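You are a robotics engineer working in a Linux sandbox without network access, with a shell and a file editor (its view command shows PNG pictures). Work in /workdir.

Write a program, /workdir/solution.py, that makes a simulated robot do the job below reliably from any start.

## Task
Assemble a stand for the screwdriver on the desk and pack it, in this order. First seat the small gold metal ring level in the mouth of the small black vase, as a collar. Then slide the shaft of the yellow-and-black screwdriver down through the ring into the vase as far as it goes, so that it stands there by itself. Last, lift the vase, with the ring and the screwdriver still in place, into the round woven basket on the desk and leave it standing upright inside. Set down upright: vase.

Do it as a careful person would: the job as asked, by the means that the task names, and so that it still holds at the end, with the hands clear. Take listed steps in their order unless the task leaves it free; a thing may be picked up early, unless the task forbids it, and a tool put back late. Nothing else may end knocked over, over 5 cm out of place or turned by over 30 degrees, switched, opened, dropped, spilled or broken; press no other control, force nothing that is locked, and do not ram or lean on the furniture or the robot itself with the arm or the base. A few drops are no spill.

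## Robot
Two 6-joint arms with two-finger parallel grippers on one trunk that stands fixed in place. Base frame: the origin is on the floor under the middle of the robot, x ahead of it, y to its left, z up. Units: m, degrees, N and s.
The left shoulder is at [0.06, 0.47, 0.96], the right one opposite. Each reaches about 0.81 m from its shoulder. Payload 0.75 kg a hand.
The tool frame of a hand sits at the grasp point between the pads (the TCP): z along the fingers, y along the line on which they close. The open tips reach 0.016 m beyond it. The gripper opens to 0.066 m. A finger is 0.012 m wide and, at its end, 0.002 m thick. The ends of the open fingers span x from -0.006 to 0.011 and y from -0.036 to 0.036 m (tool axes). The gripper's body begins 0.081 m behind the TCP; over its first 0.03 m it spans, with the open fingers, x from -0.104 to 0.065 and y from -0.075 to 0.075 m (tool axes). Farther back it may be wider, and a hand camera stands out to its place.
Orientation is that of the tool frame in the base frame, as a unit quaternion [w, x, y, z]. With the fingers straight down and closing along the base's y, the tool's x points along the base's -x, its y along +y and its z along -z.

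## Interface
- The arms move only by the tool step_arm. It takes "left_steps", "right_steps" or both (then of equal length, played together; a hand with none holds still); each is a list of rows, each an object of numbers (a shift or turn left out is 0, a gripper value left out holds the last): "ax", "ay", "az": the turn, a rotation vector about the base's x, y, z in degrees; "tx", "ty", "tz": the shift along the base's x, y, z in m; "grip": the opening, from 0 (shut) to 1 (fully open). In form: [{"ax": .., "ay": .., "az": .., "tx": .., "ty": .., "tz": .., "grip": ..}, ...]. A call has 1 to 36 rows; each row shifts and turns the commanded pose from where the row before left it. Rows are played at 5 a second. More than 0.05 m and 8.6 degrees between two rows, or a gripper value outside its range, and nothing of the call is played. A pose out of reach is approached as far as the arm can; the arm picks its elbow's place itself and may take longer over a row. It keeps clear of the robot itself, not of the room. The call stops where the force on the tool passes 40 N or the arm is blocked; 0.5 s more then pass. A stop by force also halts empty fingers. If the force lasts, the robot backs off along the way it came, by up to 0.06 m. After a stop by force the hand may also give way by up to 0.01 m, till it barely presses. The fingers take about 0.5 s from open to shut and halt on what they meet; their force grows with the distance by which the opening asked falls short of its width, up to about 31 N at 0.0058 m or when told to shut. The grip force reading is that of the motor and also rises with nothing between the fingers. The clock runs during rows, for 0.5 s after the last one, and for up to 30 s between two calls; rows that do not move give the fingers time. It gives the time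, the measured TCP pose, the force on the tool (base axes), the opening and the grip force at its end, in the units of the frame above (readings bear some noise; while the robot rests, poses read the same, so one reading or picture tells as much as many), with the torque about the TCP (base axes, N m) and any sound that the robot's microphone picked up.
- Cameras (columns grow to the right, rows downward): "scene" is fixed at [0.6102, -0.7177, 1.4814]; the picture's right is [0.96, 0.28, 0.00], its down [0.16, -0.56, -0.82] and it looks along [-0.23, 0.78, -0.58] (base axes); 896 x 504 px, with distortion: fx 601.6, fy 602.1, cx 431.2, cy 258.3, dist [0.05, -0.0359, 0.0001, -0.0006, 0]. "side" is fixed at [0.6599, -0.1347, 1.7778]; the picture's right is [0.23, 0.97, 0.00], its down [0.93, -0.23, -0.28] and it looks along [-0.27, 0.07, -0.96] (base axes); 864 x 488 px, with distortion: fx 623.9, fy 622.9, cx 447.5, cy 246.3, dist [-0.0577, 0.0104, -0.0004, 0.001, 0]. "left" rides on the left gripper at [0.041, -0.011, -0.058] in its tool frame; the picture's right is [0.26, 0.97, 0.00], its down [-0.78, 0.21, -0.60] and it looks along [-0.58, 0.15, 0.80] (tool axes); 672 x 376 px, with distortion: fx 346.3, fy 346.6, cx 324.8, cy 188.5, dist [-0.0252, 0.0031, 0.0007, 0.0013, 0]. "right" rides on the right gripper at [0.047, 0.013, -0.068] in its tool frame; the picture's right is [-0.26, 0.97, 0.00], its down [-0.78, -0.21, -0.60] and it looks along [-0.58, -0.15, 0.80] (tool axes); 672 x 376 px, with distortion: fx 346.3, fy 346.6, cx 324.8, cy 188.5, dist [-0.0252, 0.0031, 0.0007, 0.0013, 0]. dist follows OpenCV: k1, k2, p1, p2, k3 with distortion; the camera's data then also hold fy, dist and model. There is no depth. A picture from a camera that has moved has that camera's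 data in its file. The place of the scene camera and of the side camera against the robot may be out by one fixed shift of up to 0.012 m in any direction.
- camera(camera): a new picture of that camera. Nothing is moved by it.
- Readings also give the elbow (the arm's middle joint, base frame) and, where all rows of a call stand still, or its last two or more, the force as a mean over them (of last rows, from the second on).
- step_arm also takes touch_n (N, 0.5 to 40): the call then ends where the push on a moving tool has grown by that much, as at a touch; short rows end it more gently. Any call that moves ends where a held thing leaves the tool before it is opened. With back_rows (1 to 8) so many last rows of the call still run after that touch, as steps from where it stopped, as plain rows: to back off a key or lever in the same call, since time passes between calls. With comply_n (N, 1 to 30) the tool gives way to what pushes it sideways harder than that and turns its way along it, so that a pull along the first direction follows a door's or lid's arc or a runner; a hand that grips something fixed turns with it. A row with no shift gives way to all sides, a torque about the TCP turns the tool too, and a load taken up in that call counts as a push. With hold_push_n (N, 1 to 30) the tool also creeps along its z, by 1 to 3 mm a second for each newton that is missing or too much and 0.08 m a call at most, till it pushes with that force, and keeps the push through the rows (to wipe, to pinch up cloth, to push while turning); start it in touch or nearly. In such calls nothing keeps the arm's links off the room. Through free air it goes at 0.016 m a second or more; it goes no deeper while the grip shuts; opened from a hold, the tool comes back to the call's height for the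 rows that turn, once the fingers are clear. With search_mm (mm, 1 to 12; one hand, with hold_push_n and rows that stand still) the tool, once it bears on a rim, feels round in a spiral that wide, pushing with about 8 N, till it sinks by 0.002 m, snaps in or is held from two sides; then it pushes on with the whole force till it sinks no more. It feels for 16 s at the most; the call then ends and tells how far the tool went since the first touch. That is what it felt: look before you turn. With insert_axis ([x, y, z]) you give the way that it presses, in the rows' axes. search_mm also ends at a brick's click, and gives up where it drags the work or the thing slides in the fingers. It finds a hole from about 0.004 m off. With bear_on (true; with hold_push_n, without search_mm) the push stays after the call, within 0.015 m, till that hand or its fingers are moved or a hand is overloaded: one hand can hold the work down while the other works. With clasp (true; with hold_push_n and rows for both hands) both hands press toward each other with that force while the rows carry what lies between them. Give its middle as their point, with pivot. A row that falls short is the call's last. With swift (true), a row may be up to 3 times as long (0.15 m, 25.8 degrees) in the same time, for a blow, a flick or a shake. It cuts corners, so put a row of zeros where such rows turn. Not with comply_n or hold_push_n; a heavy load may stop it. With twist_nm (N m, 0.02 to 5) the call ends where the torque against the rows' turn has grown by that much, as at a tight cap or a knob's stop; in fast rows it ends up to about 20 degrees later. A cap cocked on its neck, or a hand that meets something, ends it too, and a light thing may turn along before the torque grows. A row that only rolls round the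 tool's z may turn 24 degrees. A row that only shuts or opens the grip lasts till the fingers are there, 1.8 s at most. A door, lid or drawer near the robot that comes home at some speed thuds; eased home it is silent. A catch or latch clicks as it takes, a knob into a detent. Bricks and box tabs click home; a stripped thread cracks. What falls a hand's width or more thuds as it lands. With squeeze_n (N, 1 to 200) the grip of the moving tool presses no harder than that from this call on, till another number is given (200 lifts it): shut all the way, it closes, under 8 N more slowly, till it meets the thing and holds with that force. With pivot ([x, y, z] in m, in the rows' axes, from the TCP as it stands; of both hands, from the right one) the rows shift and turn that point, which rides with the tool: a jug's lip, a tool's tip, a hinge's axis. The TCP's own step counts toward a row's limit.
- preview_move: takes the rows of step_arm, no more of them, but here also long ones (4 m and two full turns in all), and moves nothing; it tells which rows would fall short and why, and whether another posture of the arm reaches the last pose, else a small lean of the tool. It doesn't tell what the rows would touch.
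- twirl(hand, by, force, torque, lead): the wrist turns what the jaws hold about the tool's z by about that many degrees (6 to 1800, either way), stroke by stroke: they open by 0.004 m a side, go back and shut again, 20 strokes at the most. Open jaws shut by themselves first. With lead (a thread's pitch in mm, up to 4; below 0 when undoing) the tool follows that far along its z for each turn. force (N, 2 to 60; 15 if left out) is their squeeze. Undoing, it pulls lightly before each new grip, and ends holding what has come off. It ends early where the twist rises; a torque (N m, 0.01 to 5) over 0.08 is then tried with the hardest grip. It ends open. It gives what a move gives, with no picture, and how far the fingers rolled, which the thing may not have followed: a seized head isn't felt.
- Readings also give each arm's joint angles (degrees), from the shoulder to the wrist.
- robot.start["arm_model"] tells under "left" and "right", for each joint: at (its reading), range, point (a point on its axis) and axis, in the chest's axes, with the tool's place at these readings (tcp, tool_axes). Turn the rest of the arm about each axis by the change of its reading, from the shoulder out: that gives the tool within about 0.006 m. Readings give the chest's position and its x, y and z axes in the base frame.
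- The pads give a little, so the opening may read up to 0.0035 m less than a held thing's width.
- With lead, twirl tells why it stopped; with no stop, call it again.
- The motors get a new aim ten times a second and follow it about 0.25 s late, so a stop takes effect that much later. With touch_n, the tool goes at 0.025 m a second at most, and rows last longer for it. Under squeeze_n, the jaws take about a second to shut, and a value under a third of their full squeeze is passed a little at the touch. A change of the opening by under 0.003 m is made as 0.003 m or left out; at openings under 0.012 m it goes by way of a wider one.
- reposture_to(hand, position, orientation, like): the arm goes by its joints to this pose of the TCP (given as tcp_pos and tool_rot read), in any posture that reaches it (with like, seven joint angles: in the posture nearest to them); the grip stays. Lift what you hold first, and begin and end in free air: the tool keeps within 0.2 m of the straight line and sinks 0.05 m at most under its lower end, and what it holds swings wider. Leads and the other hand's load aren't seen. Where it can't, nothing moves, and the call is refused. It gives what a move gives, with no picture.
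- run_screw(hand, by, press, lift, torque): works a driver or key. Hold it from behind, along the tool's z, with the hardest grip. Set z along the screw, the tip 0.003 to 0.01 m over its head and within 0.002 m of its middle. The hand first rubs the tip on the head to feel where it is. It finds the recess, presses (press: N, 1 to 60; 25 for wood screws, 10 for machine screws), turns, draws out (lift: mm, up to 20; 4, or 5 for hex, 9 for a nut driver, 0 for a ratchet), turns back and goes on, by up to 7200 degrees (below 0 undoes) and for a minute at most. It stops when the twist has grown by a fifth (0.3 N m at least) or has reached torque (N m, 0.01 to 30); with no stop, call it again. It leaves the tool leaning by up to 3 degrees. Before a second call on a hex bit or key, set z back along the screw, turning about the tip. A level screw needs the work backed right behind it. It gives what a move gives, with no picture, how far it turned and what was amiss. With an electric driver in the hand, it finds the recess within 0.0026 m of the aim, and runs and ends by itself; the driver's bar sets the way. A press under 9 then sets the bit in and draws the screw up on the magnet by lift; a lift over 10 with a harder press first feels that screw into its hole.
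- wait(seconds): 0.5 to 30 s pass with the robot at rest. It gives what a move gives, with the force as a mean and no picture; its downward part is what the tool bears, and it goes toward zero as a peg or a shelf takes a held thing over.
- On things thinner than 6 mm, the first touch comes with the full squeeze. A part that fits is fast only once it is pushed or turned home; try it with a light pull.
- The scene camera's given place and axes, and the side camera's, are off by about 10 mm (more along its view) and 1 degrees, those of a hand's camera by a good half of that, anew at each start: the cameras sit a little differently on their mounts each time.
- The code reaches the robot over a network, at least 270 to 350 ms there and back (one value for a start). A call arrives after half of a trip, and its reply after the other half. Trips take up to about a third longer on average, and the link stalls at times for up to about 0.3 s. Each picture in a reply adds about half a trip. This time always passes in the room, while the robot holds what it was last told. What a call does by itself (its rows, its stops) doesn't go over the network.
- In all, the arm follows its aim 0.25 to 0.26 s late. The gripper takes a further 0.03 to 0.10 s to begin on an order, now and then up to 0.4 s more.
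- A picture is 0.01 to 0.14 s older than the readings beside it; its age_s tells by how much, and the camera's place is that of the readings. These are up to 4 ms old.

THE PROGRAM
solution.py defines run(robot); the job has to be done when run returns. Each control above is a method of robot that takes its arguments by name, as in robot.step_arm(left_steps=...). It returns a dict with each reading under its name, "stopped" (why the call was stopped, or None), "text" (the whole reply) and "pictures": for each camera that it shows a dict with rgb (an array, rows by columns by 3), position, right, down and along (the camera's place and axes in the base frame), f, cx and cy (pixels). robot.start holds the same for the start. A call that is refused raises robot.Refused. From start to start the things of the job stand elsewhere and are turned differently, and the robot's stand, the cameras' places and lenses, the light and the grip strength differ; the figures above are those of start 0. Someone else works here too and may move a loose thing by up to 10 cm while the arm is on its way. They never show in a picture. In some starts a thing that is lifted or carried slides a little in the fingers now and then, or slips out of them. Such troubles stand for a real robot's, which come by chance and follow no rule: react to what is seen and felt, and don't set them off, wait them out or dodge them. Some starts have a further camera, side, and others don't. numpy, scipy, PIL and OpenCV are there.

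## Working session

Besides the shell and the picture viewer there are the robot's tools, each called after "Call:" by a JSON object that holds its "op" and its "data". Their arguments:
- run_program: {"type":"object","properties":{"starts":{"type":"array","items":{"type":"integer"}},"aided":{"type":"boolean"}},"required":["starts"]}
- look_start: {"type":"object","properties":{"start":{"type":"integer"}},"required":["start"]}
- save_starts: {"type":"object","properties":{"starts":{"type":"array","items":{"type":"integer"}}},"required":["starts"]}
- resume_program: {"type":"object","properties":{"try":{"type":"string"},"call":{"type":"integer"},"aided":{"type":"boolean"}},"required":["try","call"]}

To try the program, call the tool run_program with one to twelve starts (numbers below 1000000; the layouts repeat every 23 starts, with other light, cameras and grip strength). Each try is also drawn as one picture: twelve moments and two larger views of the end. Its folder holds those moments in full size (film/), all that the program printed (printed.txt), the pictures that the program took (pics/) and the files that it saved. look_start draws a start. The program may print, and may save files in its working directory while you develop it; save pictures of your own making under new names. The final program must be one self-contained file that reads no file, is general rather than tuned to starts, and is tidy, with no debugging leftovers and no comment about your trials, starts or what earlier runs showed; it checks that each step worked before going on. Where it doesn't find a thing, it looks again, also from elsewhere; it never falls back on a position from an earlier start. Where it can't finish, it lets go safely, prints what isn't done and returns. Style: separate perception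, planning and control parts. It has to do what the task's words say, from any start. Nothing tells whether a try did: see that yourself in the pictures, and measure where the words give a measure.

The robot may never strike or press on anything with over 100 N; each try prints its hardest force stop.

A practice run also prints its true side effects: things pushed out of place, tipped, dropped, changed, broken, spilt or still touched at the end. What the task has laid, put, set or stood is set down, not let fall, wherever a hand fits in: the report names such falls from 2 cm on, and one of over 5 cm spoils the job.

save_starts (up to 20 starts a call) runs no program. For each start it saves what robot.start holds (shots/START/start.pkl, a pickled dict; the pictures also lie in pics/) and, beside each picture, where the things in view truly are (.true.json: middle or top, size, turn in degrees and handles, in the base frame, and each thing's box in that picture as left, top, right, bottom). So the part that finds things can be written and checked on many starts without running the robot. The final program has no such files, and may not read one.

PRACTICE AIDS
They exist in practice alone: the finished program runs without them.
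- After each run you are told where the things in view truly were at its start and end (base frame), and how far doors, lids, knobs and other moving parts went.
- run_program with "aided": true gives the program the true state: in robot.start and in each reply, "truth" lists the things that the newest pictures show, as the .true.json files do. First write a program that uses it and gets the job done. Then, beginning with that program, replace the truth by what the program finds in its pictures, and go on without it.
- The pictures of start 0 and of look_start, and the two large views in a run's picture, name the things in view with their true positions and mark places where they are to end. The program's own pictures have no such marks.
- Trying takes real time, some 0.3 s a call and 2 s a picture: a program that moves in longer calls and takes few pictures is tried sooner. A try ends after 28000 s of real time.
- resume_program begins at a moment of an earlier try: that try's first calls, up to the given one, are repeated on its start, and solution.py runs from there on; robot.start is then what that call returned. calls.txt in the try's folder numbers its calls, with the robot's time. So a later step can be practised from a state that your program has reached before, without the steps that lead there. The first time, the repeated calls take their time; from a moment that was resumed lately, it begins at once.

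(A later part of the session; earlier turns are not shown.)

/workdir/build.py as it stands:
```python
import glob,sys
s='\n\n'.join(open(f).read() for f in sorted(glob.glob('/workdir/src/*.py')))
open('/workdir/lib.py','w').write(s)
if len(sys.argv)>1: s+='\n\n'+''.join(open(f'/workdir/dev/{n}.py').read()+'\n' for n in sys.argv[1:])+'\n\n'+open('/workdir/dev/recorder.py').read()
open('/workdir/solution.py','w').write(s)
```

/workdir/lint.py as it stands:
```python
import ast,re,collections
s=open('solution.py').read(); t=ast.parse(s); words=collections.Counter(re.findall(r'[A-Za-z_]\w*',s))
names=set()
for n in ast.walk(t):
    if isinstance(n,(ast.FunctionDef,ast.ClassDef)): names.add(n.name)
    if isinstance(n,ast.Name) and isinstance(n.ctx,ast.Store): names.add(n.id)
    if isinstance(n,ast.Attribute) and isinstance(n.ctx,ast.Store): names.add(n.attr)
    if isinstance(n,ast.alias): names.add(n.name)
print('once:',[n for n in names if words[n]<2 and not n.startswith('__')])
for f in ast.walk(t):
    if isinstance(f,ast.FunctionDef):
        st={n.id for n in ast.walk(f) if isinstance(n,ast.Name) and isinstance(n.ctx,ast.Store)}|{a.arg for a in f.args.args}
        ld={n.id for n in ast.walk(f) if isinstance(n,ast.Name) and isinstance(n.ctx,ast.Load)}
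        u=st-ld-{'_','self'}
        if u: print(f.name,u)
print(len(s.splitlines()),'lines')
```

```bash
cd /workdir && python3 build.py && awk 'length>120' src/*.py; python3 lint.py; wc -l solution.py src/*.py
```

```text
once: ['numpy', 'run']
1811 lines
  1811 solution.py
   292 src/10_geometry.py
   156 src/20_calibration.py
   281 src/30_perception.py
    52 src/35_clutter.py
   201 src/38_scene.py
   275 src/40_planning.py
   198 src/50_control.py
   342 src/60_job.py
  3608 total
```

```bash
cd /workdir && cat src/60_job.py
```

```text
# ======================================================================================
# The job
# ======================================================================================

LEVEL, ASKEW = np.radians([6, 20])
STEPS = {RING: "seating the ring level in the vase's mouth", DRIVER: "standing the screwdriver in the vase",
         VASE: "standing the vase in the basket"}
MOST_SETBACKS, MOST_REPEATS = 16, 5


def required(way, purpose):
    if way is None:
        raise Setback(f"there is no way to {purpose}")
    return way


class Job:
    """Does the three steps in their order, and looks before and after each."""

    def __init__(self, robot):
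        self.link = Link(robot)
        chains = {hand: Chain(robot.start, hand) for hand in HANDS}
        self.calibration = Calibration(chains, robot.start["pictures"])
        self.arms = {hand: Arm(self.link, hand, chains[hand]) for hand in HANDS}
        self.scene = Scene(self.link, self.calibration)
        self.planner = Planner(self.arms, self.scene)
        self.retreat = None  # the working arm, the pose where it is clear again, and its free axis
        self.origin = None  # the pose from which the load was taken, and how it was held then
        self.presses, self.ring_is_level, self.checked = 0, False, False

    # Deciding what comes next

    def work(self):
        """Takes step after step. After a setback it draws back and goes on from how things then stand."""
        setbacks = []
        while len(setbacks) < MOST_SETBACKS and all(setbacks.count(one) < MOST_REPEATS for one in setbacks):
            try:
                self.recover()
                while not self.checked:
                    self.step()
                print("Done: the vase stands in the basket, with the ring and the screwdriver in place.")
                return
            except Setback as setback:
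                print(f"Setback: {setback}.")
                setbacks.append(str(setback))
        self.give_up()

    def is_done(self, solid):
        return self.scene.at_home(solid) and (solid is not RING or self.ring_is_level)

    def holder(self):
        return next((arm for arm in self.arms.values() if self.scene.load(arm)), None)

    def step(self):
        holder = self.holder()
        due = next((solid for solid in STEPS if not self.is_done(solid)), None)
        if self.scene.clutter is None:
            self.get_bearings()
        elif self.scene.lost:
            self.find()
        elif holder and self.scene.load(holder) is due:
            {RING: self.seat_ring, DRIVER: self.stand_driver, VASE: self.pack_vase}[due](holder)
        elif holder:
            self.put_back(holder)
        elif due is RING and self.scene.at_home(RING):
            self.level_ring()
        elif due:
            self.take(due)
        else:
            self.check_result()

    def recover(self):
        """Gets the working hand clear, and opens it if its load has slipped out."""
        holder = self.holder()
        if holder and holder.has_lost_load:
            self.let_go(holder, None, FULL_OPENING, 0.09)
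        self.withdraw()

    def give_up(self):
        """Sets down what is held, clears the hands away as far as that works, and tells what is left to do."""
        for action in (self.recover, lambda: self.holder() and self.put_back(self.holder()), self.park_all):
            try:
                action()
            except Setback as setback:
                print(f"Setback: {setback}.")
        for solid, step in STEPS.items():
            if not self.is_done(solid):
                print(f"Not done: {step}.")
        if all(map(self.is_done, STEPS)):
            print("Not done: the final check.")

    # Getting about

    def park(self, arm):
        goal = np.radians(PARK[arm.hand])
        if np.abs(arm.joints - goal).max() > 0.1:
            arm.follow(self.planner.route(arm, goal), None if self.scene.load(arm) else FULL_OPENING)

    def park_all(self, but=None):
        for arm in self.arms.values():
            if arm is not but and self.scene.load(arm) is not VASE:
                self.park(arm)

    def enter(self, way, opening=None):
        """Clears the other arm away and brings this one to the start of its way."""
        self.park_all(but=way.arm)
        start = shifted(way.goal, way.back)
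        if self.scene.load(way.arm) is VASE:
            self.lift_vase(way.arm, start.p[2])
            way.arm.slide(start, pace=0.01, free_axis=UP)
        else:
            way.arm.follow(self.planner.route(way.arm, way.entry), opening)
        self.retreat = (way.arm, start, way.free_axis)

    def lift_vase(self, arm, height):
        for pose in self.planner.lift_vase(arm, height):
            arm.slide(pose, pace=0.01, free_axis=UP)

    def withdraw(self):
        if self.retreat:
            (arm, pose, free_axis), self.retreat = self.retreat, None
            arm.slide(pose, free_axis=free_axis)

    # Looking

    def get_bearings(self):
        """Looks the desk over from many places with both hands, calibrates, and finds what is where."""
        views = []
        for hand in ("left", "right"):
            self.arms[hand].swing(np.radians(PARK[hand]))
        for hand in ("right", "left"):
            for angles in SURVEY[hand]:
                self.arms[hand].swing(np.radians(angles), pace=0.04)
                views += self.scene.look(hand)
            self.arms[hand].swing(np.radians(PARK[hand]), pace=0.04)
        latest = self.scene.look()
        start = self.link.robot.start
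        views += [View(name, picture, start) for name, picture in start["pictures"].items()]
        matches = self.calibration.fit(views + latest)
        if min(matches[hand] for hand in HANDS) < 100:
            raise Setback("the pictures of the desk do not agree well enough")
        self.scene.find(latest)
        self.scene.find(views + latest)
        self.scene.clutter = Clutter(views + latest, self.scene.bodies())

    def find(self):
        """Looks for what is lost from where the arms wait, and then with each empty hand from above the desk."""
        self.park_all()
        views = self.scene.look()
        self.scene.find(views)
        if self.scene.lost:
            self.scene.lose_all()
            self.scene.find(views)
        for arm in self.arms.values():
            if self.scene.lost and self.scene.carriers.get(VASE) in self.arms.values():
                self.put_back(self.holder())
                self.park_all()
            if self.scene.lost and not self.scene.load(arm):
                for angles in SURVEY[arm.hand]:
                    arm.follow(self.planner.route(arm, np.radians(angles + RAISED)))
                    views = self.scene.look(arm.hand) + views
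                self.park(arm)
                self.scene.find(views)
        if self.scene.lost:
            raise Setback(" and ".join(sorted(f"the {solid.name}" for solid in self.scene.lost)) + " cannot be found")
        if self.scene.at_home(DRIVER):
            self.scene.confirm(DRIVER, views)

    def watch(self):
        """Checks how the load is held and that nothing has been moved. Returns the views by camera."""
        views = self.scene.look()
        self.scene.follow(views)
        return {view.name: view for view in views}

    def check_result(self):
        self.park_all()
        views = self.scene.look()
        self.scene.follow(views)
        self.scene.confirm(VASE, views)
        self.scene.confirm(DRIVER, views)
        self.checked = True

    # Taking and letting go

    def grasp(self, solid, way, grip):
        """Comes closer in stages with a look at each, and grips the thing."""
        arm, hold = way.arm, compose(inverse(self.scene.pose(solid)), way.goal)
        self.enter(way, grip.opened)
        self.watch()
        for share in (0.55, 0.25):
            arm.slide(shifted(compose(self.scene.pose(solid), hold), share * way.back), free_axis=way.free_axis)
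            self.watch()
        pose = self.scene.pose(solid)
        self.origin = (pose, hold)
        goal = compose(pose, hold)
        self.planner.failures.append(goal)  # until the grip has proved good
        arm.settle(goal, 0.0012 if solid is RING else 0.002, way.free_axis)
        if not arm.close(grip):
            arm.open(grip.opened)
            self.scene.lose(solid)
            raise Setback(f"the fingers did not get a good grip on the {solid.name}")
        self.planner.failures.pop()
        aside = arm.pose.R[:, 1] * (arm.pose.R[:, 1] @ (arm.pose.p - goal.p))
        self.scene.note(solid, shifted(pose, aside), arm)

    def take(self, solid):
        """Grips a thing, lifts it, and looks how it is held."""
        way = {RING: self.planner.take_ring, DRIVER: self.planner.take_driver, VASE: self.planner.take_vase}[solid]()
        if solid is DRIVER and (way is None or way.cost > DRAG_COST):
            way = cheapest([way, self.planner.drag_driver()])
        if isinstance(way, Drag):
            self.drag_clear(way)
            raise Setback("the screwdriver was hemmed in, and had to be drawn clear")
        self.grasp(solid, required(way, f"take the {solid.name}"), GRIPS[solid])
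        if solid is VASE:
            self.retreat = None
            self.lift_vase(way.arm, way.arm.pose.p[2] + VASE_LIFT[2])
        else:
            self.retreat = (way.arm, shifted(way.arm.pose, way.back), None)
            self.withdraw()
        self.watch()

    def drag_clear(self, drag):
        arm = drag.way.arm
        self.grasp(DRIVER, drag.way, drag.grip)
        try:
            arm.slide(shifted(arm.pose, drag.shift + 0.003 * UP), pace=0.006)
        finally:
            self.let_go(arm, None, drag.grip.opened, 0.09)

    def let_go(self, arm, home, opening, back):
        """Opens the fingers and draws them straight back. A load that is not left in a home has to be found again."""
        solid = self.scene.load(arm)
        if home:
            self.scene.note(solid, self.scene.pose(solid), home)
        else:
            self.scene.lose(solid)
        arm.open(opening)
        self.retreat = (arm, shifted(arm.pose, -back * arm.pose.R[:, 2]), UP if solid is VASE else None)
        self.withdraw()

    def put_back(self, arm):
        """Sets the load down on the desk again, to be found and taken afresh."""
        solid = self.scene.load(arm)
        way = required(self.planner.put_back(arm, *self.origin), f"put the {solid.name} back")
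        self.enter(way)
        arm.settle(shifted(way.goal, 0.008 * UP), 0.002, way.free_axis)
        arm.slide(shifted(way.goal, -0.001 * UP), pace=0.003, free_axis=way.free_axis)
        self.let_go(arm, None, GRIPS[solid].opened, 0.09)

    def bring(self, arm, plan):
        """Carries the load to the start of the way to its home. Without such a way it is put back."""
        solid = self.scene.load(arm)
        way = plan(arm, inverse(self.scene.places[solid]))
        if way is None:
            self.put_back(arm)
        self.enter(required(way, f"bring the {solid.name} to the {SEATS[solid].home.name} as it is held"))
        return way

    # The three steps

    def seat_ring(self, arm):
        way = self.bring(arm, self.planner.put_ring)

        def aim(offset):
            return self.planner.upright(arm, self.scene.pose(VASE).p + UP * (VASE.height + 0.003) + offset)

        for offset in (0.45 * way.back, 0.009 * UP):
            self.watch()
            arm.settle(aim(offset), 0.002)
        own = [self.watch()[arm.hand]]
        self.scene.follow_in_hand(RING, own)
        mouth = self.scene.fit_on_desk(VASE, self.scene.pose(VASE), own)
        if mouth.score > 2 * LEAST_SCORE[VASE]:
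            self.scene.note(VASE, mouth.pose, None)
        arm.settle(aim(0.003 * UP), 0.001)
        self.presses, self.ring_is_level = 0, False
        self.let_go(arm, VASE, 0.048, 0.05)
        self.scene.confirm(RING, self.scene.look())

    def level_ring(self):
        """Presses the ring home with both fingertips, one of them following its high side down."""
        ring = self.scene.pose(RING)
        tilt = lean(ring)
        across = np.arctan2(ring.R[1, 2], ring.R[0, 2]) + np.pi / 2
        yaws = across + np.arange(0, 2 * np.pi, np.pi if tilt > LEVEL else np.pi / 6)
        way = required(self.planner.press_ring(yaws), "press the ring home")
        arm, hold = way.arm, compose(inverse(self.scene.pose(VASE)), way.goal)
        self.enter(way, 2 * RING_RADIUS * np.cos(tilt) - 0.002)
        self.watch()

        def aim(height):
            return shifted(compose(self.scene.pose(VASE), hold), height * UP)

        arm.settle(aim(RING_RADIUS * np.sin(tilt) + 0.005))
        for angle in np.arange(tilt - 0.25, 0.15, -0.25):
            arm.slide(aim(RING_RADIUS * np.sin(angle)), pace=0.002, opening=2 * RING_RADIUS * np.cos(angle) - 0.002)
        arm.slide(aim(-0.005), pace=0.002, opening=2 * RING_RADIUS - 0.003)
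        self.withdraw()
        self.presses += 1
        close_up = self.scene.look(arm.hand)
        self.park(arm)
        self.scene.confirm(RING, close_up + self.scene.look())
        if lean(self.scene.pose(RING)) > LEVEL * (1 + self.presses) / 2:
            raise Setback("the ring is not level yet")
        self.ring_is_level = True

    def stand_driver(self, arm):
        self.bring(arm, self.planner.put_driver)
        ring = self.scene.fit_at_home(RING, list(self.watch().values()))
        if ring.score < LEAST_SCORE[RING] or lean(ring.pose) > ASKEW:
            self.ring_is_level = False
            self.scene.lose(RING)
            raise Setback("the ring no longer sits level in the vase")

        def aim(height):
            return self.planner.upright(arm, self.scene.pose(VASE).p + UP * height)

        for height in (RING_SEAT + 0.02, RING_SEAT - 0.015, DRIVER_SEAT + 0.02):
            arm.settle(aim(height), 0.002)
            self.watch()
        arm.slide(aim(DRIVER_SEAT - 0.002), pace=0.004)
        self.let_go(arm, VASE, 0.06, 0.07)
        self.scene.confirm(DRIVER, self.scene.look())

    def pack_vase(self, arm):
        way = self.bring(arm, self.planner.put_vase)
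        spot = compose(way.goal, self.scene.places[VASE]).p - self.scene.pose(BASKET).p

        def aim(height):
            return self.planner.upright(arm, self.scene.pose(BASKET).p + spot + UP * height)

        self.watch()
        arm.slide(aim(0.02), pace=0.015, free_axis=UP)
        self.watch()
        arm.settle(aim(0.008), 0.002, UP)
        arm.slide(aim(-0.003), pace=0.003, free_axis=UP)
        self.let_go(arm, BASKET, FULL_OPENING, 0.09)


def run(robot):
    Job(robot).work()
```

```bash
cd /workdir && python3 build.py log && tail -5 solution.py
```

```text
def run(robot):
    rec = Recorder(robot)
    try: main(rec)
    except Exception: _tb.print_exc(file=__import__("sys").stdout)
    finally: rec.save()
```

Call:
{"op": "run_program", "data": {"starts": [96,97,98,99,100,101,102,103], "aided": true}}

```text
start 96: the program ran to its end; ended at 298 s after 196 calls; force stops 0; side effects: none; picture: runs/040_start96/film.png
truly, at the start (base frame, m): throwing ring middle [0.35, 0.06, 0.805], turned 0.0 degrees; clay vase middle [0.32, 0.18, 0.855], turned 0.0 degrees; cross screwdriver middle [0.48, -0.02, 0.815], turned 0.0 degrees; coiled basket middle [0.379, -0.135, 0.835], turned -174.0 degrees; clay hen middle [0.33, 0.34, 0.848], turned -90.0 degrees; display turntable switch middle [0.436, 0.16, 0.846], turned to -0.0 degrees (shut 0.0, open 36.0); voice fader middle [0.352, -0.27, 0.85], slid to 0.0 (shut 0.0, open 0.064); display turntable plate middle [0.56, 0.23, 0.841], turned to 0.0 degrees (shut 0.0, open 360.0); display turntable middle [0.54, 0.23, 0.817], turned -90.0 degrees; voice bass knob middle [0.46, -0.27, 0.85], turned to 130.0 degrees (shut 0.0, open 260.0); keys fader middle [0.352, -0.326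, 0.85], slid to 0.0 (shut 0.0, open 0.064); voice treble knob middle [0.512, -0.27, 0.85], turned to 130.0 degrees (shut 0.0, open 260.0); keys bass knob middle [0.46, -0.326, 0.85], turned to 130.0 degrees (shut 0.0, open 260.0); tape fader middle [0.352, -0.382, 0.85], slid to 0.0 (shut 0.0, open 0.064); voice gain knob middle [0.564, -0.27, 0.85], turned to 0.0 degrees (shut 0.0, open 260.0); keys treble knob middle [0.512, -0.326, 0.85], turned to 130.0 degrees (shut 0.0, open 260.0)
truly, at the end (base frame, m): throwing ring middle [0.322, 0.18, 0.909], turned 52.0 degrees; clay vase middle [0.32, 0.18, 0.855], turned 0.0 degrees; cross screwdriver middle [0.48, -0.02, 0.815], turned 0.0 degrees; coiled basket middle [0.379, -0.135, 0.835], turned -174.0 degrees; voice fader middle [0.352, -0.27, 0.85], slid to 0.0 (shut 0.0, open 0.064); keys fader middle [0.352, -0.326, 0.85], slid to 0.0 (shut 0.0, open 0.064); tape fader middle [0.352, -0.382, 0.85], slid to 0.0 (shut 0.0, open 0.064); clay hen middle [0.33, 0.34, 0.848], turned -90.0 degrees; main fader middle [0.352, -0.438, 0.85], slid to 0.0 (shut 0.0, open 0.064); voice bass knob middle [0.46, -0.27, 0.85], turned to 130.0 degrees (shut 0.0, open 260.0); keys bass knob middle [0.46, -0.326, 0.85], turned to 130.0 degrees (shut 0.0, open 260.0); display turntable switch middle [0.436, 0.16, 0.846], turned to -0.0 degrees (shut 0.0, open 36.0); tape bass knob middle [0.46, -0.382, 0.85], turned to 130.0 degrees (shut 0.0, open 260.0); record button middle [0.36, -0.495, 0.844], slid to -0.0 (shut 0.0, open 0.003); sound mixer middle [0.46, -0.38, 0.946], turned -90.0 degrees; voice treble knob middle [0.512, -0.27, 0.85], turned to 130.0 degrees (shut 0.0, open 260.0)
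truly, parts that move: display turntable switch turns from 0 (shut) to 36 (open) degrees: -0 at the start, -0 to -0 on the way, -0 at the end; voice fader slides from 0 (shut) to 64 (open) mm: 0 at the start, 0 to 0 on the way, 0 at the end; display turntable plate turns from 0 (shut) to 360 (open) degrees: 0 at the start, 0 to 0 on the way, 0 at the end; voice bass knob turns from 0 (shut) to 260 (open) degrees: 130 at the start, 130 to 130 on the way, 130 at the end; keys fader slides from 0 (shut) to 64 (open) mm: 0 at the start, 0 to 0 on the way, 0 at the end; voice treble knob turns from 0 (shut) to 260 (open) degrees: 130 at the start, 130 to 130 on the way, 130 at the end; keys bass knob turns from 0 (shut) to 260 (open) degrees: 130 at the start, 130 to 130 on the way, 130 at the end; tape fader slides from 0 (shut) to 64 (open) mm: 0 at the start, 0 to 0 on the way, 0 at the end
117 Setback: the ring is not level yet.
136 Setback: the ring is not level yet.
155 Setback: the ring is not level yet.
174 Setback: the ring is not level yet.
196 Setback: the ring is not level yet.
196 Not done: seating the ring level in the vase's mouth.
196 Not done: standing the screwdriver in the vase.
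196 Not done: standing the vase in the basket.
2:get_ 42:take-r 70:seat-l 93:leve 117:leve 136:leve 155:leve 174:leve

start 97: the program ran to its end; ended at 217 s after 135 calls; force stops 0; side effects: none; picture: runs/040_start97/film.png
truly, at the start (base frame, m): throwing ring middle [0.35, 0.06, 0.805], turned 0.0 degrees; clay vase middle [0.32, 0.18, 0.855], turned 0.0 degrees; cross screwdriver middle [0.48, -0.02, 0.815], turned 0.0 degrees; coiled basket middle [0.455, -0.145, 0.835], turned -2.0 degrees; clay hen middle [0.33, 0.34, 0.848], turned -90.0 degrees; display turntable switch middle [0.436, 0.16, 0.846], turned to -0.0 degrees (shut 0.0, open 36.0); display turntable plate middle [0.56, 0.23, 0.841], turned to 0.0 degrees (shut 0.0, open 360.0); voice fader middle [0.352, -0.27, 0.85], slid to 0.0 (shut 0.0, open 0.064); display turntable middle [0.54, 0.23, 0.817], turned -90.0 degrees; keys fader middle [0.352, -0.326, 0.85], slid to 0.0 (shut 0.0, open 0.064); voice bass knob middle [0.46, -0.27, 0.85], turned to 130.0 degrees (shut 0.0, open 260.0); voice treble knob middle [0.512, -0.27, 0.85], turned to 130.0 degrees (shut 0.0, open 260.0); keys bass knob middle [0.46, -0.326, 0.85], turned to 130.0 degrees (shut 0.0, open 260.0); tape fader middle [0.352, -0.382, 0.85], slid to 0.0 (shut 0.0, open 0.064); keys treble knob middle [0.512, -0.326, 0.85], turned to 130.0 degrees (shut 0.0, open 260.0); voice gain knob middle [0.564, -0.27, 0.85], turned to 0.0 degrees (shut 0.0, open 260.0)
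truly, at the end (base frame, m): throwing ring middle [0.32, 0.18, 0.908], turned 0.0 degrees; clay vase middle [0.32, 0.18, 0.855], turned 0.0 degrees; cross screwdriver middle [0.478, -0.019, 0.815], turned 0.0 degrees; coiled basket middle [0.455, -0.145, 0.835], turned -2.0 degrees; voice fader middle [0.352, -0.27, 0.85], slid to 0.0 (shut 0.0, open 0.064); keys fader middle [0.352, -0.326, 0.85], slid to 0.0 (shut 0.0, open 0.064); tape fader middle [0.352, -0.382, 0.85], slid to 0.0 (shut 0.0, open 0.064); clay hen middle [0.33, 0.34, 0.848], turned -90.0 degrees; main fader middle [0.352, -0.438, 0.85], slid to 0.0 (shut 0.0, open 0.064); voice bass knob middle [0.46, -0.27, 0.85], turned to 130.0 degrees (shut 0.0, open 260.0); keys bass knob middle [0.46, -0.326, 0.85], turned to 130.0 degrees (shut 0.0, open 260.0); display turntable switch middle [0.436, 0.16, 0.846], turned to -0.0 degrees (shut 0.0, open 36.0); tape bass knob middle [0.46, -0.382, 0.85], turned to 130.0 degrees (shut 0.0, open 260.0); record button middle [0.36, -0.495, 0.844], slid to -0.0 (shut 0.0, open 0.003); voice treble knob middle [0.512, -0.27, 0.85], turned to 130.0 degrees (shut 0.0, open 260.0); sound mixer middle [0.46, -0.38, 0.946], turned -90.0 degrees
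truly, parts that move: display turntable switch turns from 0 (shut) to 36 (open) degrees: -0 at the start, -0 to -0 on the way, -0 at the end; display turntable plate turns from 0 (shut) to 360 (open) degrees: 0 at the start, 0 to 0 on the way, 0 at the end; voice fader slides from 0 (shut) to 64 (open) mm: 0 at the start, 0 to 0 on the way, 0 at the end; keys fader slides from 0 (shut) to 64 (open) mm: 0 at the start, 0 to 0 on the way, 0 at the end; voice bass knob turns from 0 (shut) to 260 (open) degrees: 130 at the start, 130 to 130 on the way, 130 at the end; voice treble knob turns from 0 (shut) to 260 (open) degrees: 130 at the start, 130 to 130 on the way, 130 at the end; keys bass knob turns from 0 (shut) to 260 (open) degrees: 130 at the start, 130 to 130 on the way, 130 at the end; tape fader slides from 0 (shut) to 64 (open) mm: 0 at the start, 0 to 0 on the way, 0 at the end
129 Setback: there is no free way for the right arm.
129 Setback: there is no free way for the right arm.
129 Setback: there is no free way for the right arm.
129 Setback: there is no free way for the right arm.
129 Setback: there is no free way for the right arm.
135 Not done: standing the screwdriver in the vase.
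135 Not done: standing the vase in the basket.
2:get_ 42:take-r 66:seat-l 88:leve 107:take-s 129:stan-r 129:stan-r 129:stan-r 129:stan-r 129:stan-r 129:put_-r

start 98: the program ran to its end; ended at 321 s after 211 calls; force stops 0; side effects: none; picture: runs/040_start98/film.png
truly, at the start (base frame, m): throwing ring middle [0.4, 0.01, 0.805], turned 0.0 degrees; clay vase middle [0.37, 0.13, 0.855], turned 0.0 degrees; cross screwdriver middle [0.53, -0.07, 0.815], turned 0.0 degrees; coiled basket middle [0.443, -0.19, 0.835], turned -8.0 degrees; clay hen middle [0.38, 0.29, 0.848], turned -90.0 degrees; display turntable switch middle [0.486, 0.11, 0.846], turned to -0.0 degrees (shut 0.0, open 36.0); voice fader middle [0.402, -0.32, 0.85], slid to 0.0 (shut 0.0, open 0.064); keys fader middle [0.402, -0.376, 0.85], slid to 0.0 (shut 0.0, open 0.064); display turntable plate middle [0.61, 0.18, 0.841], turned to 0.0 degrees (shut 0.0, open 360.0); display turntable middle [0.59, 0.18, 0.817], turned -90.0 degrees; voice bass knob middle [0.51, -0.32, 0.85], turned to 130.0 degrees (shut 0.0, open 260.0); tape fader middle [0.402, -0.432, 0.85], slid to 0.0 (shut 0.0, open 0.064); keys bass knob middle [0.51, -0.376, 0.85], turned to 130.0 degrees (shut 0.0, open 260.0); voice treble knob middle [0.562, -0.32, 0.85], turned to 130.0 degrees (shut 0.0, open 260.0)
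truly, at the end (base frame, m): throwing ring middle [0.444, -0.191, 0.913], turned -25.0 degrees; clay vase middle [0.444, -0.191, 0.86], turned -25.0 degrees; cross screwdriver middle [0.44, -0.19, 0.914], turned 130.0 degrees; coiled basket middle [0.443, -0.19, 0.835], turned -8.0 degrees; voice fader middle [0.402, -0.32, 0.85], slid to 0.0 (shut 0.0, open 0.064); keys fader middle [0.402, -0.376, 0.85], slid to 0.0 (shut 0.0, open 0.064); clay hen middle [0.38, 0.29, 0.848], turned -90.0 degrees; tape fader middle [0.402, -0.432, 0.85], slid to 0.0 (shut 0.0, open 0.064); main fader middle [0.402, -0.488, 0.85], slid to 0.0 (shut 0.0, open 0.064); voice bass knob middle [0.51, -0.32, 0.85], turned to 130.0 degrees (shut 0.0, open 260.0); keys bass knob middle [0.51, -0.376, 0.85], turned to 130.0 degrees (shut 0.0, open 260.0); display turntable switch middle [0.486, 0.11, 0.846], turned to -0.0 degrees (shut 0.0, open 36.0); tape bass knob middle [0.51, -0.432, 0.85], turned to 130.0 degrees (shut 0.0, open 260.0); record button middle [0.41, -0.545, 0.844], slid to -0.0 (shut 0.0, open 0.003)
truly, parts that move: display turntable switch turns from 0 (shut) to 36 (open) degrees: -0 at the start, -0 to -0 on the way, -0 at the end; voice fader slides from 0 (shut) to 64 (open) mm: 0 at the start, 0 to 0 on the way, 0 at the end; keys fader slides from 0 (shut) to 64 (open) mm: 0 at the start, 0 to 0 on the way, 0 at the end; display turntable plate turns from 0 (shut) to 360 (open) degrees: 0 at the start, 0 to 0 on the way, 0 at the end; voice bass knob turns from 0 (shut) to 260 (open) degrees: 130 at the start, 130 to 130 on the way, 130 at the end; tape fader slides from 0 (shut) to 64 (open) mm: 0 at the start, 0 to 0 on the way, 0 at the end; keys bass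 knob turns from 0 (shut) to 260 (open) degrees: 130 at the start, 130 to 130 on the way, 130 at the end; voice treble knob turns from 0 (shut) to 260 (open) degrees: 130 at the start, 130 to 130 on the way, 130 at the end
211 Done: the vase stands in the basket, with the ring and the screwdriver in place.
2:get_ 42:take-r 66:seat-l 88:leve 107:take-s 130:stan-r 158:take-v 182:pack-r 206:chec

start 99: the program ran to its end; ended at 341 s after 217 calls; force stops 0; side effects: none; picture: runs/040_start99/film.png
truly, at the start (base frame, m): throwing ring middle [0.4, 0.06, 0.805], turned 0.0 degrees; clay vase middle [0.37, 0.18, 0.855], turned 0.0 degrees; cross screwdriver middle [0.53, -0.02, 0.815], turned 0.0 degrees; coiled basket middle [0.449, -0.147, 0.835], turned -90.0 degrees; voice fader middle [0.402, -0.27, 0.85], slid to 0.0 (shut 0.0, open 0.064); clay hen middle [0.38, 0.34, 0.848], turned -90.0 degrees; display turntable switch middle [0.486, 0.16, 0.846], turned to -0.0 degrees (shut 0.0, open 36.0); keys fader middle [0.402, -0.326, 0.85], slid to 0.0 (shut 0.0, open 0.064); voice bass knob middle [0.51, -0.27, 0.85], turned to 130.0 degrees (shut 0.0, open 260.0); tape fader middle [0.402, -0.382, 0.85], slid to 0.0 (shut 0.0, open 0.064); voice treble knob middle [0.562, -0.27, 0.85], turned to 130.0 degrees (shut 0.0, open 260.0); keys bass knob middle [0.51, -0.326, 0.85], turned to 130.0 degrees (shut 0.0, open 260.0); display turntable plate middle [0.61, 0.23, 0.841], turned to 0.0 degrees (shut 0.0, open 360.0); display turntable middle [0.59, 0.23, 0.817], turned -90.0 degrees
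truly, at the end (base frame, m): throwing ring middle [0.452, -0.147, 0.916], turned 0.0 degrees; clay vase middle [0.451, -0.147, 0.86], turned -23.0 degrees; cross screwdriver middle [0.449, -0.147, 0.917], turned -22.0 degrees; coiled basket middle [0.449, -0.147, 0.835], turned -90.0 degrees; voice fader middle [0.402, -0.27, 0.85], slid to 0.0 (shut 0.0, open 0.064); keys fader middle [0.402, -0.326, 0.85], slid to 0.0 (shut 0.0, open 0.064); tape fader middle [0.402, -0.382, 0.85], slid to 0.0 (shut 0.0, open 0.064); clay hen middle [0.38, 0.34, 0.848], turned -90.0 degrees; main fader middle [0.402, -0.438, 0.85], slid to 0.0 (shut 0.0, open 0.064); voice bass knob middle [0.51, -0.27, 0.85], turned to 130.0 degrees (shut 0.0, open 260.0); keys bass knob middle [0.51, -0.326, 0.85], turned to 130.0 degrees (shut 0.0, open 260.0); record button middle [0.41, -0.495, 0.844], slid to -0.0 (shut 0.0, open 0.003); tape bass knob middle [0.51, -0.382, 0.85], turned to 130.0 degrees (shut 0.0, open 260.0); display turntable switch middle [0.486, 0.16, 0.846], turned to -0.0 degrees (shut 0.0, open 36.0); sound mixer middle [0.51, -0.38, 0.946], turned -90.0 degrees; main bass knob middle [0.51, -0.438, 0.85], turned to 130.0 degrees (shut 0.0, open 260.0)
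truly, parts that move: voice fader slides from 0 (shut) to 64 (open) mm: 0 at the start, 0 to 0 on the way, 0 at the end; display turntable switch turns from 0 (shut) to 36 (open) degrees: -0 at the start, -0 to -0 on the way, -0 at the end; keys fader slides from 0 (shut) to 64 (open) mm: 0 at the start, 0 to 0 on the way, 0 at the end; voice bass knob turns from 0 (shut) to 260 (open) degrees: 130 at the start, 130 to 130 on the way, 130 at the end; tape fader slides from 0 (shut) to 64 (open) mm: 0 at the start, 0 to 0 on the way, 0 at the end; voice treble knob turns from 0 (shut) to 260 (open) degrees: 130 at the start, 130 to 130 on the way, 130 at the end; keys bass knob turns from 0 (shut) to 260 (open) degrees: 130 at the start, 130 to 130 on the way, 130 at the end; display turntable plate turns from 0 (shut) to 360 (open) degrees: 0 at the start, 0 to 0 on the way, 0 at the end
217 Done: the vase stands in the basket, with the ring and the screwdriver in place.
2:get_ 42:take-r 64:seat-l 88:leve 105:take-s 128:stan-l 156:take-v 188:pack-r 212:chec

start 100: the program ran to its end; ended at 312 s after 212 calls; force stops 0; side effects: none; picture: runs/040_start100/film.png
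truly, at the start (base frame, m): throwing ring middle [0.4, 0.01, 0.805], turned 0.0 degrees; clay vase middle [0.37, 0.13, 0.855], turned 0.0 degrees; cross screwdriver middle [0.53, -0.07, 0.815], turned 0.0 degrees; coiled basket middle [0.478, -0.183, 0.835], turned 7.0 degrees; display turntable switch middle [0.486, 0.11, 0.846], turned to -0.0 degrees (shut 0.0, open 36.0); clay hen middle [0.38, 0.29, 0.848], turned -90.0 degrees; voice fader middle [0.402, -0.32, 0.85], slid to 0.0 (shut 0.0, open 0.064); keys fader middle [0.402, -0.376, 0.85], slid to 0.0 (shut 0.0, open 0.064); voice bass knob middle [0.51, -0.32, 0.85], turned to 130.0 degrees (shut 0.0, open 260.0); display turntable middle [0.59, 0.18, 0.817], turned -90.0 degrees; display turntable plate middle [0.61, 0.18, 0.841], turned to 0.0 degrees (shut 0.0, open 360.0); tape fader middle [0.402, -0.432, 0.85], slid to 0.0 (shut 0.0, open 0.064); keys bass knob middle [0.51, -0.376, 0.85], turned to 130.0 degrees (shut 0.0, open 260.0); voice treble knob middle [0.562, -0.32, 0.85], turned to 130.0 degrees (shut 0.0, open 260.0)
truly, at the end (base frame, m): throwing ring middle [0.478, -0.183, 0.913], turned -31.0 degrees; clay vase middle [0.478, -0.183, 0.86], turned -31.0 degrees; cross screwdriver middle [0.475, -0.182, 0.914], turned 160.0 degrees; coiled basket middle [0.478, -0.183, 0.835], turned 7.0 degrees; voice fader middle [0.402, -0.32, 0.85], slid to 0.0 (shut 0.0, open 0.064); clay hen middle [0.38, 0.29, 0.848], turned -90.0 degrees; keys fader middle [0.402, -0.376, 0.85], slid to 0.0 (shut 0.0, open 0.064); tape fader middle [0.402, -0.432, 0.85], slid to 0.0 (shut 0.0, open 0.064); main fader middle [0.402, -0.488, 0.85], slid to 0.0 (shut 0.0, open 0.064); voice bass knob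 middle [0.51, -0.32, 0.85], turned to 130.0 degrees (shut 0.0, open 260.0); keys bass knob middle [0.51, -0.376, 0.85], turned to 130.0 degrees (shut 0.0, open 260.0); display turntable switch middle [0.486, 0.11, 0.846], turned to -0.0 degrees (shut 0.0, open 36.0)
truly, parts that move: display turntable switch turns from 0 (shut) to 36 (open) degrees: -0 at the start, -0 to -0 on the way, -0 at the end; voice fader slides from 0 (shut) to 64 (open) mm: 0 at the start, 0 to 0 on the way, 0 at the end; keys fader slides from 0 (shut) to 64 (open) mm: 0 at the start, 0 to 0 on the way, 0 at the end; voice bass knob turns from 0 (shut) to 260 (open) degrees: 130 at the start, 130 to 130 on the way, 130 at the end; display turntable plate turns from 0 (shut) to 360 (open) degrees: 0 at the start, 0 to 0 on the way, 0 at the end; tape fader slides from 0 (shut) to 64 (open) mm: 0 at the start, 0 to 0 on the way, 0 at the end; keys bass knob turns from 0 (shut) to 260 (open) degrees: 130 at the start, 130 to 130 on the way, 130 at the end; voice treble knob turns from 0 (shut) to 260 (open) degrees: 130 at the start, 130 to 130 on the way, 130 at the end
212 Done: the vase stands in the basket, with the ring and the screwdriver in place.
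2:get_ 42:take-r 64:seat-l 88:leve 102:take-s 124:stan-r 157:take-v 183:pack-r 207:chec

start 101: the program ran to its end; ended at 359 s after 258 calls; force stops 0; side effects: none; picture: runs/040_start101/film.png
truly, at the start (base frame, m): throwing ring middle [0.4, 0.01, 0.805], turned 0.0 degrees; clay vase middle [0.37, 0.13, 0.855], turned 0.0 degrees; cross screwdriver middle [0.53, -0.07, 0.815], turned 0.0 degrees; coiled basket middle [0.518, -0.192, 0.835], turned 175.0 degrees; display turntable switch middle [0.486, 0.11, 0.846], turned to -0.0 degrees (shut 0.0, open 36.0); clay hen middle [0.38, 0.29, 0.848], turned -90.0 degrees; voice fader middle [0.402, -0.32, 0.85], slid to 0.0 (shut 0.0, open 0.064); keys fader middle [0.402, -0.376, 0.85], slid to 0.0 (shut 0.0, open 0.064); voice bass knob middle [0.51, -0.32, 0.85], turned to 130.0 degrees (shut 0.0, open 260.0); display turntable middle [0.59, 0.18, 0.817], turned -90.0 degrees; display turntable plate middle [0.61, 0.18, 0.841], turned to 0.0 degrees (shut 0.0, open 360.0); tape fader middle [0.402, -0.432, 0.85], slid to 0.0 (shut 0.0, open 0.064); voice treble knob middle [0.562, -0.32, 0.85], turned to 130.0 degrees (shut 0.0, open 260.0); keys bass knob middle [0.51, -0.376, 0.85], turned to 130.0 degrees (shut 0.0, open 260.0)
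truly, at the end (base frame, m): throwing ring middle [0.511, -0.201, 0.913], turned -38.0 degrees; clay vase middle [0.511, -0.201, 0.86], turned -37.0 degrees; cross screwdriver middle [0.509, -0.197, 0.914], turned 83.0 degrees; coiled basket middle [0.518, -0.192, 0.835], turned 175.0 degrees; voice fader middle [0.402, -0.32, 0.85], slid to 0.0 (shut 0.0, open 0.064); clay hen middle [0.38, 0.29, 0.848], turned -90.0 degrees; keys fader middle [0.402, -0.376, 0.85], slid to 0.0 (shut 0.0, open 0.064); tape fader middle [0.402, -0.432, 0.85], slid to 0.0 (shut 0.0, open 0.064); main fader middle [0.402, -0.488, 0.85], slid to 0.0 (shut 0.0, open 0.064); voice bass knob middle [0.51, -0.32, 0.85], turned to 130.0 degrees (shut 0.0, open 260.0); keys bass knob middle [0.51, -0.376, 0.85], turned to 130.0 degrees (shut 0.0, open 260.0); display turntable switch middle [0.486, 0.11, 0.846], turned to -0.0 degrees (shut 0.0, open 36.0)
truly, parts that move: display turntable switch turns from 0 (shut) to 36 (open) degrees: -0 at the start, -0 to -0 on the way, -0 at the end; voice fader slides from 0 (shut) to 64 (open) mm: 0 at the start, 0 to 0 on the way, 0 at the end; keys fader slides from 0 (shut) to 64 (open) mm: 0 at the start, 0 to 0 on the way, 0 at the end; voice bass knob turns from 0 (shut) to 260 (open) degrees: 130 at the start, 130 to 130 on the way, 130 at the end; display turntable plate turns from 0 (shut) to 360 (open) degrees: 0 at the start, 0 to 0 on the way, 0 at the end; tape fader slides from 0 (shut) to 64 (open) mm: 0 at the start, 0 to 0 on the way, 0 at the end; voice treble knob turns from 0 (shut) to 260 (open) degrees: 130 at the start, 130 to 130 on the way, 130 at the end; keys bass knob turns from 0 (shut) to 260 (open) degrees: 130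 at the start, 130 to 130 on the way, 130 at the end
119 Setback: the screwdriver is no longer where it was.
144 Setback: the load has slipped out of the right hand.
258 Done: the vase stands in the basket, with the ring and the screwdriver in place.
2:get_ 42:take-r 70:seat-l 95:leve 109:take-s 120:find 125:take-s 146:find 151:take-s 173:stan-r 204:take-v 228:pack-r 253:chec

start 102: the program ran to its end; ended at 327 s after 221 calls; force stops 0; side effects: none; picture: runs/040_start102/film.png
truly, at the start (base frame, m): throwing ring middle [0.4, 0.01, 0.805], turned 0.0 degrees; clay vase middle [0.37, 0.13, 0.855], turned 0.0 degrees; cross screwdriver middle [0.53, -0.07, 0.815], turned 0.0 degrees; coiled basket middle [0.461, -0.187, 0.835], turned 92.0 degrees; clay hen middle [0.38, 0.29, 0.848], turned -90.0 degrees; display turntable switch middle [0.486, 0.11, 0.846], turned to -0.0 degrees (shut 0.0, open 36.0); voice fader middle [0.402, -0.32, 0.85], slid to 0.0 (shut 0.0, open 0.064); keys fader middle [0.402, -0.376, 0.85], slid to 0.0 (shut 0.0, open 0.064); voice bass knob middle [0.51, -0.32, 0.85], turned to 130.0 degrees (shut 0.0, open 260.0); tape fader middle [0.402, -0.432, 0.85], slid to 0.0 (shut 0.0, open 0.064); display turntable middle [0.59, 0.18, 0.817], turned -90.0 degrees; voice treble knob middle [0.562, -0.32, 0.85], turned to 130.0 degrees (shut 0.0, open 260.0); display turntable plate middle [0.61, 0.18, 0.841], turned to 0.0 degrees (shut 0.0, open 360.0); keys bass knob middle [0.51, -0.376, 0.85], turned to 130.0 degrees (shut 0.0, open 260.0)
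truly, at the end (base frame, m): throwing ring middle [0.464, -0.188, 0.913], turned -23.0 degrees; clay vase middle [0.464, -0.188, 0.86], turned -23.0 degrees; cross screwdriver middle [0.459, -0.188, 0.914], turned 154.0 degrees; coiled basket middle [0.461, -0.187, 0.835], turned 92.0 degrees; voice fader middle [0.402, -0.32, 0.85], slid to 0.0 (shut 0.0, open 0.064); keys fader middle [0.402, -0.376, 0.85], slid to 0.0 (shut 0.0, open 0.064); clay hen middle [0.38, 0.29, 0.848], turned -90.0 degrees; tape fader middle [0.402, -0.432, 0.85], slid to 0.0 (shut 0.0, open 0.064); main fader middle [0.402, -0.488, 0.85], slid to 0.0 (shut 0.0, open 0.064); voice bass knob middle [0.51, -0.32, 0.85], turned to 130.0 degrees (shut 0.0, open 260.0); keys bass knob middle [0.51, -0.376, 0.85], turned to 130.0 degrees (shut 0.0, open 260.0); tape bass knob middle [0.51, -0.432, 0.85], turned to 130.0 degrees (shut 0.0, open 260.0); display turntable switch middle [0.486, 0.11, 0.846], turned to -0.0 degrees (shut 0.0, open 36.0); record button middle [0.41, -0.545, 0.844], slid to -0.0 (shut 0.0, open 0.003); voice treble knob middle [0.562, -0.32, 0.85], turned to 130.0 degrees (shut 0.0, open 260.0)
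truly, parts that move: display turntable switch turns from 0 (shut) to 36 (open) degrees: -0 at the start, -0 to -0 on the way, -0 at the end; voice fader slides from 0 (shut) to 64 (open) mm: 0 at the start, 0 to 0 on the way, 0 at the end; keys fader slides from 0 (shut) to 64 (open) mm: 0 at the start, 0 to 0 on the way, 0 at the end; voice bass knob turns from 0 (shut) to 260 (open) degrees: 130 at the start, 130 to 130 on the way, 130 at the end; tape fader slides from 0 (shut) to 64 (open) mm: 0 at the start, 0 to 0 on the way, 0 at the end; voice treble knob turns from 0 (shut) to 260 (open) degrees: 130 at the start, 130 to 130 on the way, 130 at the end; display turntable plate turns from 0 (shut) to 360 (open) degrees: 0 at the start, 0 to 0 on the way, 0 at the end; keys bass knob turns from 0 (shut) to 260 (open) degrees: 130 at the start, 130 to 130 on the way, 130 at the end
221 Done: the vase stands in the basket, with the ring and the screwdriver in place.
2:get_ 42:take-r 64:seat-l 92:leve 109:take-s 133:stan-r 164:take-v 189:pack-r 216:chec

start 103: the program ran to its end; ended at 304 s after 210 calls; force stops 0; side effects: none; picture: runs/040_start103/film.png
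truly, at the start (base frame, m): throwing ring middle [0.4, 0.01, 0.805], turned 0.0 degrees; clay vase middle [0.37, 0.13, 0.855], turned 0.0 degrees; cross screwdriver middle [0.53, -0.07, 0.815], turned 0.0 degrees; coiled basket middle [0.41, -0.189, 0.835], turned -94.0 degrees; clay hen middle [0.38, 0.29, 0.848], turned -90.0 degrees; display turntable switch middle [0.486, 0.11, 0.846], turned to -0.0 degrees (shut 0.0, open 36.0); voice fader middle [0.402, -0.32, 0.85], slid to 0.0 (shut 0.0, open 0.064); keys fader middle [0.402, -0.376, 0.85], slid to 0.0 (shut 0.0, open 0.064); display turntable plate middle [0.61, 0.18, 0.841], turned to 0.0 degrees (shut 0.0, open 360.0); voice bass knob middle [0.51, -0.32, 0.85], turned to 130.0 degrees (shut 0.0, open 260.0); display turntable middle [0.59, 0.18, 0.817], turned -90.0 degrees; tape fader middle [0.402, -0.432, 0.85], slid to 0.0 (shut 0.0, open 0.064); keys bass knob middle [0.51, -0.376, 0.85], turned to 130.0 degrees (shut 0.0, open 260.0); voice treble knob middle [0.562, -0.32, 0.85], turned to 130.0 degrees (shut 0.0, open 260.0)
truly, at the end (base frame, m): throwing ring middle [0.41, -0.188, 0.913], turned -23.0 degrees; clay vase middle [0.41, -0.188, 0.86], turned -23.0 degrees; cross screwdriver middle [0.408, -0.187, 0.914], turned 65.0 degrees; coiled basket middle [0.41, -0.189, 0.835], turned -94.0 degrees; voice fader middle [0.402, -0.32, 0.85], slid to 0.0 (shut 0.0, open 0.064); keys fader middle [0.402, -0.376, 0.85], slid to 0.0 (shut 0.0, open 0.064); clay hen middle [0.38, 0.29, 0.848], turned -90.0 degrees; tape fader middle [0.402, -0.432, 0.85], slid to 0.0 (shut 0.0, open 0.064); main fader middle [0.402, -0.488, 0.85], slid to 0.0 (shut 0.0, open 0.064); voice bass knob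 middle [0.51, -0.32, 0.85], turned to 130.0 degrees (shut 0.0, open 260.0); keys bass knob middle [0.51, -0.376, 0.85], turned to 130.0 degrees (shut 0.0, open 260.0); tape bass knob middle [0.51, -0.432, 0.85], turned to 130.0 degrees (shut 0.0, open 260.0); display turntable switch middle [0.486, 0.11, 0.846], turned to -0.0 degrees (shut 0.0, open 36.0); record button middle [0.41, -0.545, 0.844], slid to -0.0 (shut 0.0, open 0.003); voice treble knob middle [0.562, -0.32, 0.85], turned to 130.0 degrees (shut 0.0, open 260.0); sound mixer middle [0.51, -0.43, 0.946], turned -90.0 degrees
truly, parts that move: display turntable switch turns from 0 (shut) to 36 (open) degrees: -0 at the start, -0 to -0 on the way, -0 at the end; voice fader slides from 0 (shut) to 64 (open) mm: 0 at the start, 0 to 0 on the way, 0 at the end; keys fader slides from 0 (shut) to 64 (open) mm: 0 at the start, 0 to 0 on the way, 0 at the end; display turntable plate turns from 0 (shut) to 360 (open) degrees: 0 at the start, 0 to 0 on the way, 0 at the end; voice bass knob turns from 0 (shut) to 260 (open) degrees: 130 at the start, 130 to 130 on the way, 130 at the end; tape fader slides from 0 (shut) to 64 (open) mm: 0 at the start, 0 to 0 on the way, 0 at the end; keys bass knob turns from 0 (shut) to 260 (open) degrees: 130 at the start, 130 to 130 on the way, 130 at the end; voice treble knob turns from 0 (shut) to 260 (open) degrees: 130 at the start, 130 to 130 on the way, 130 at the end
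210 Done: the vase stands in the basket, with the ring and the screwdriver in place.
2:get_ 42:take-r 64:seat-l 93:leve 107:take-s 129:stan-r 157:take-v 181:pack-r 205:chec
```

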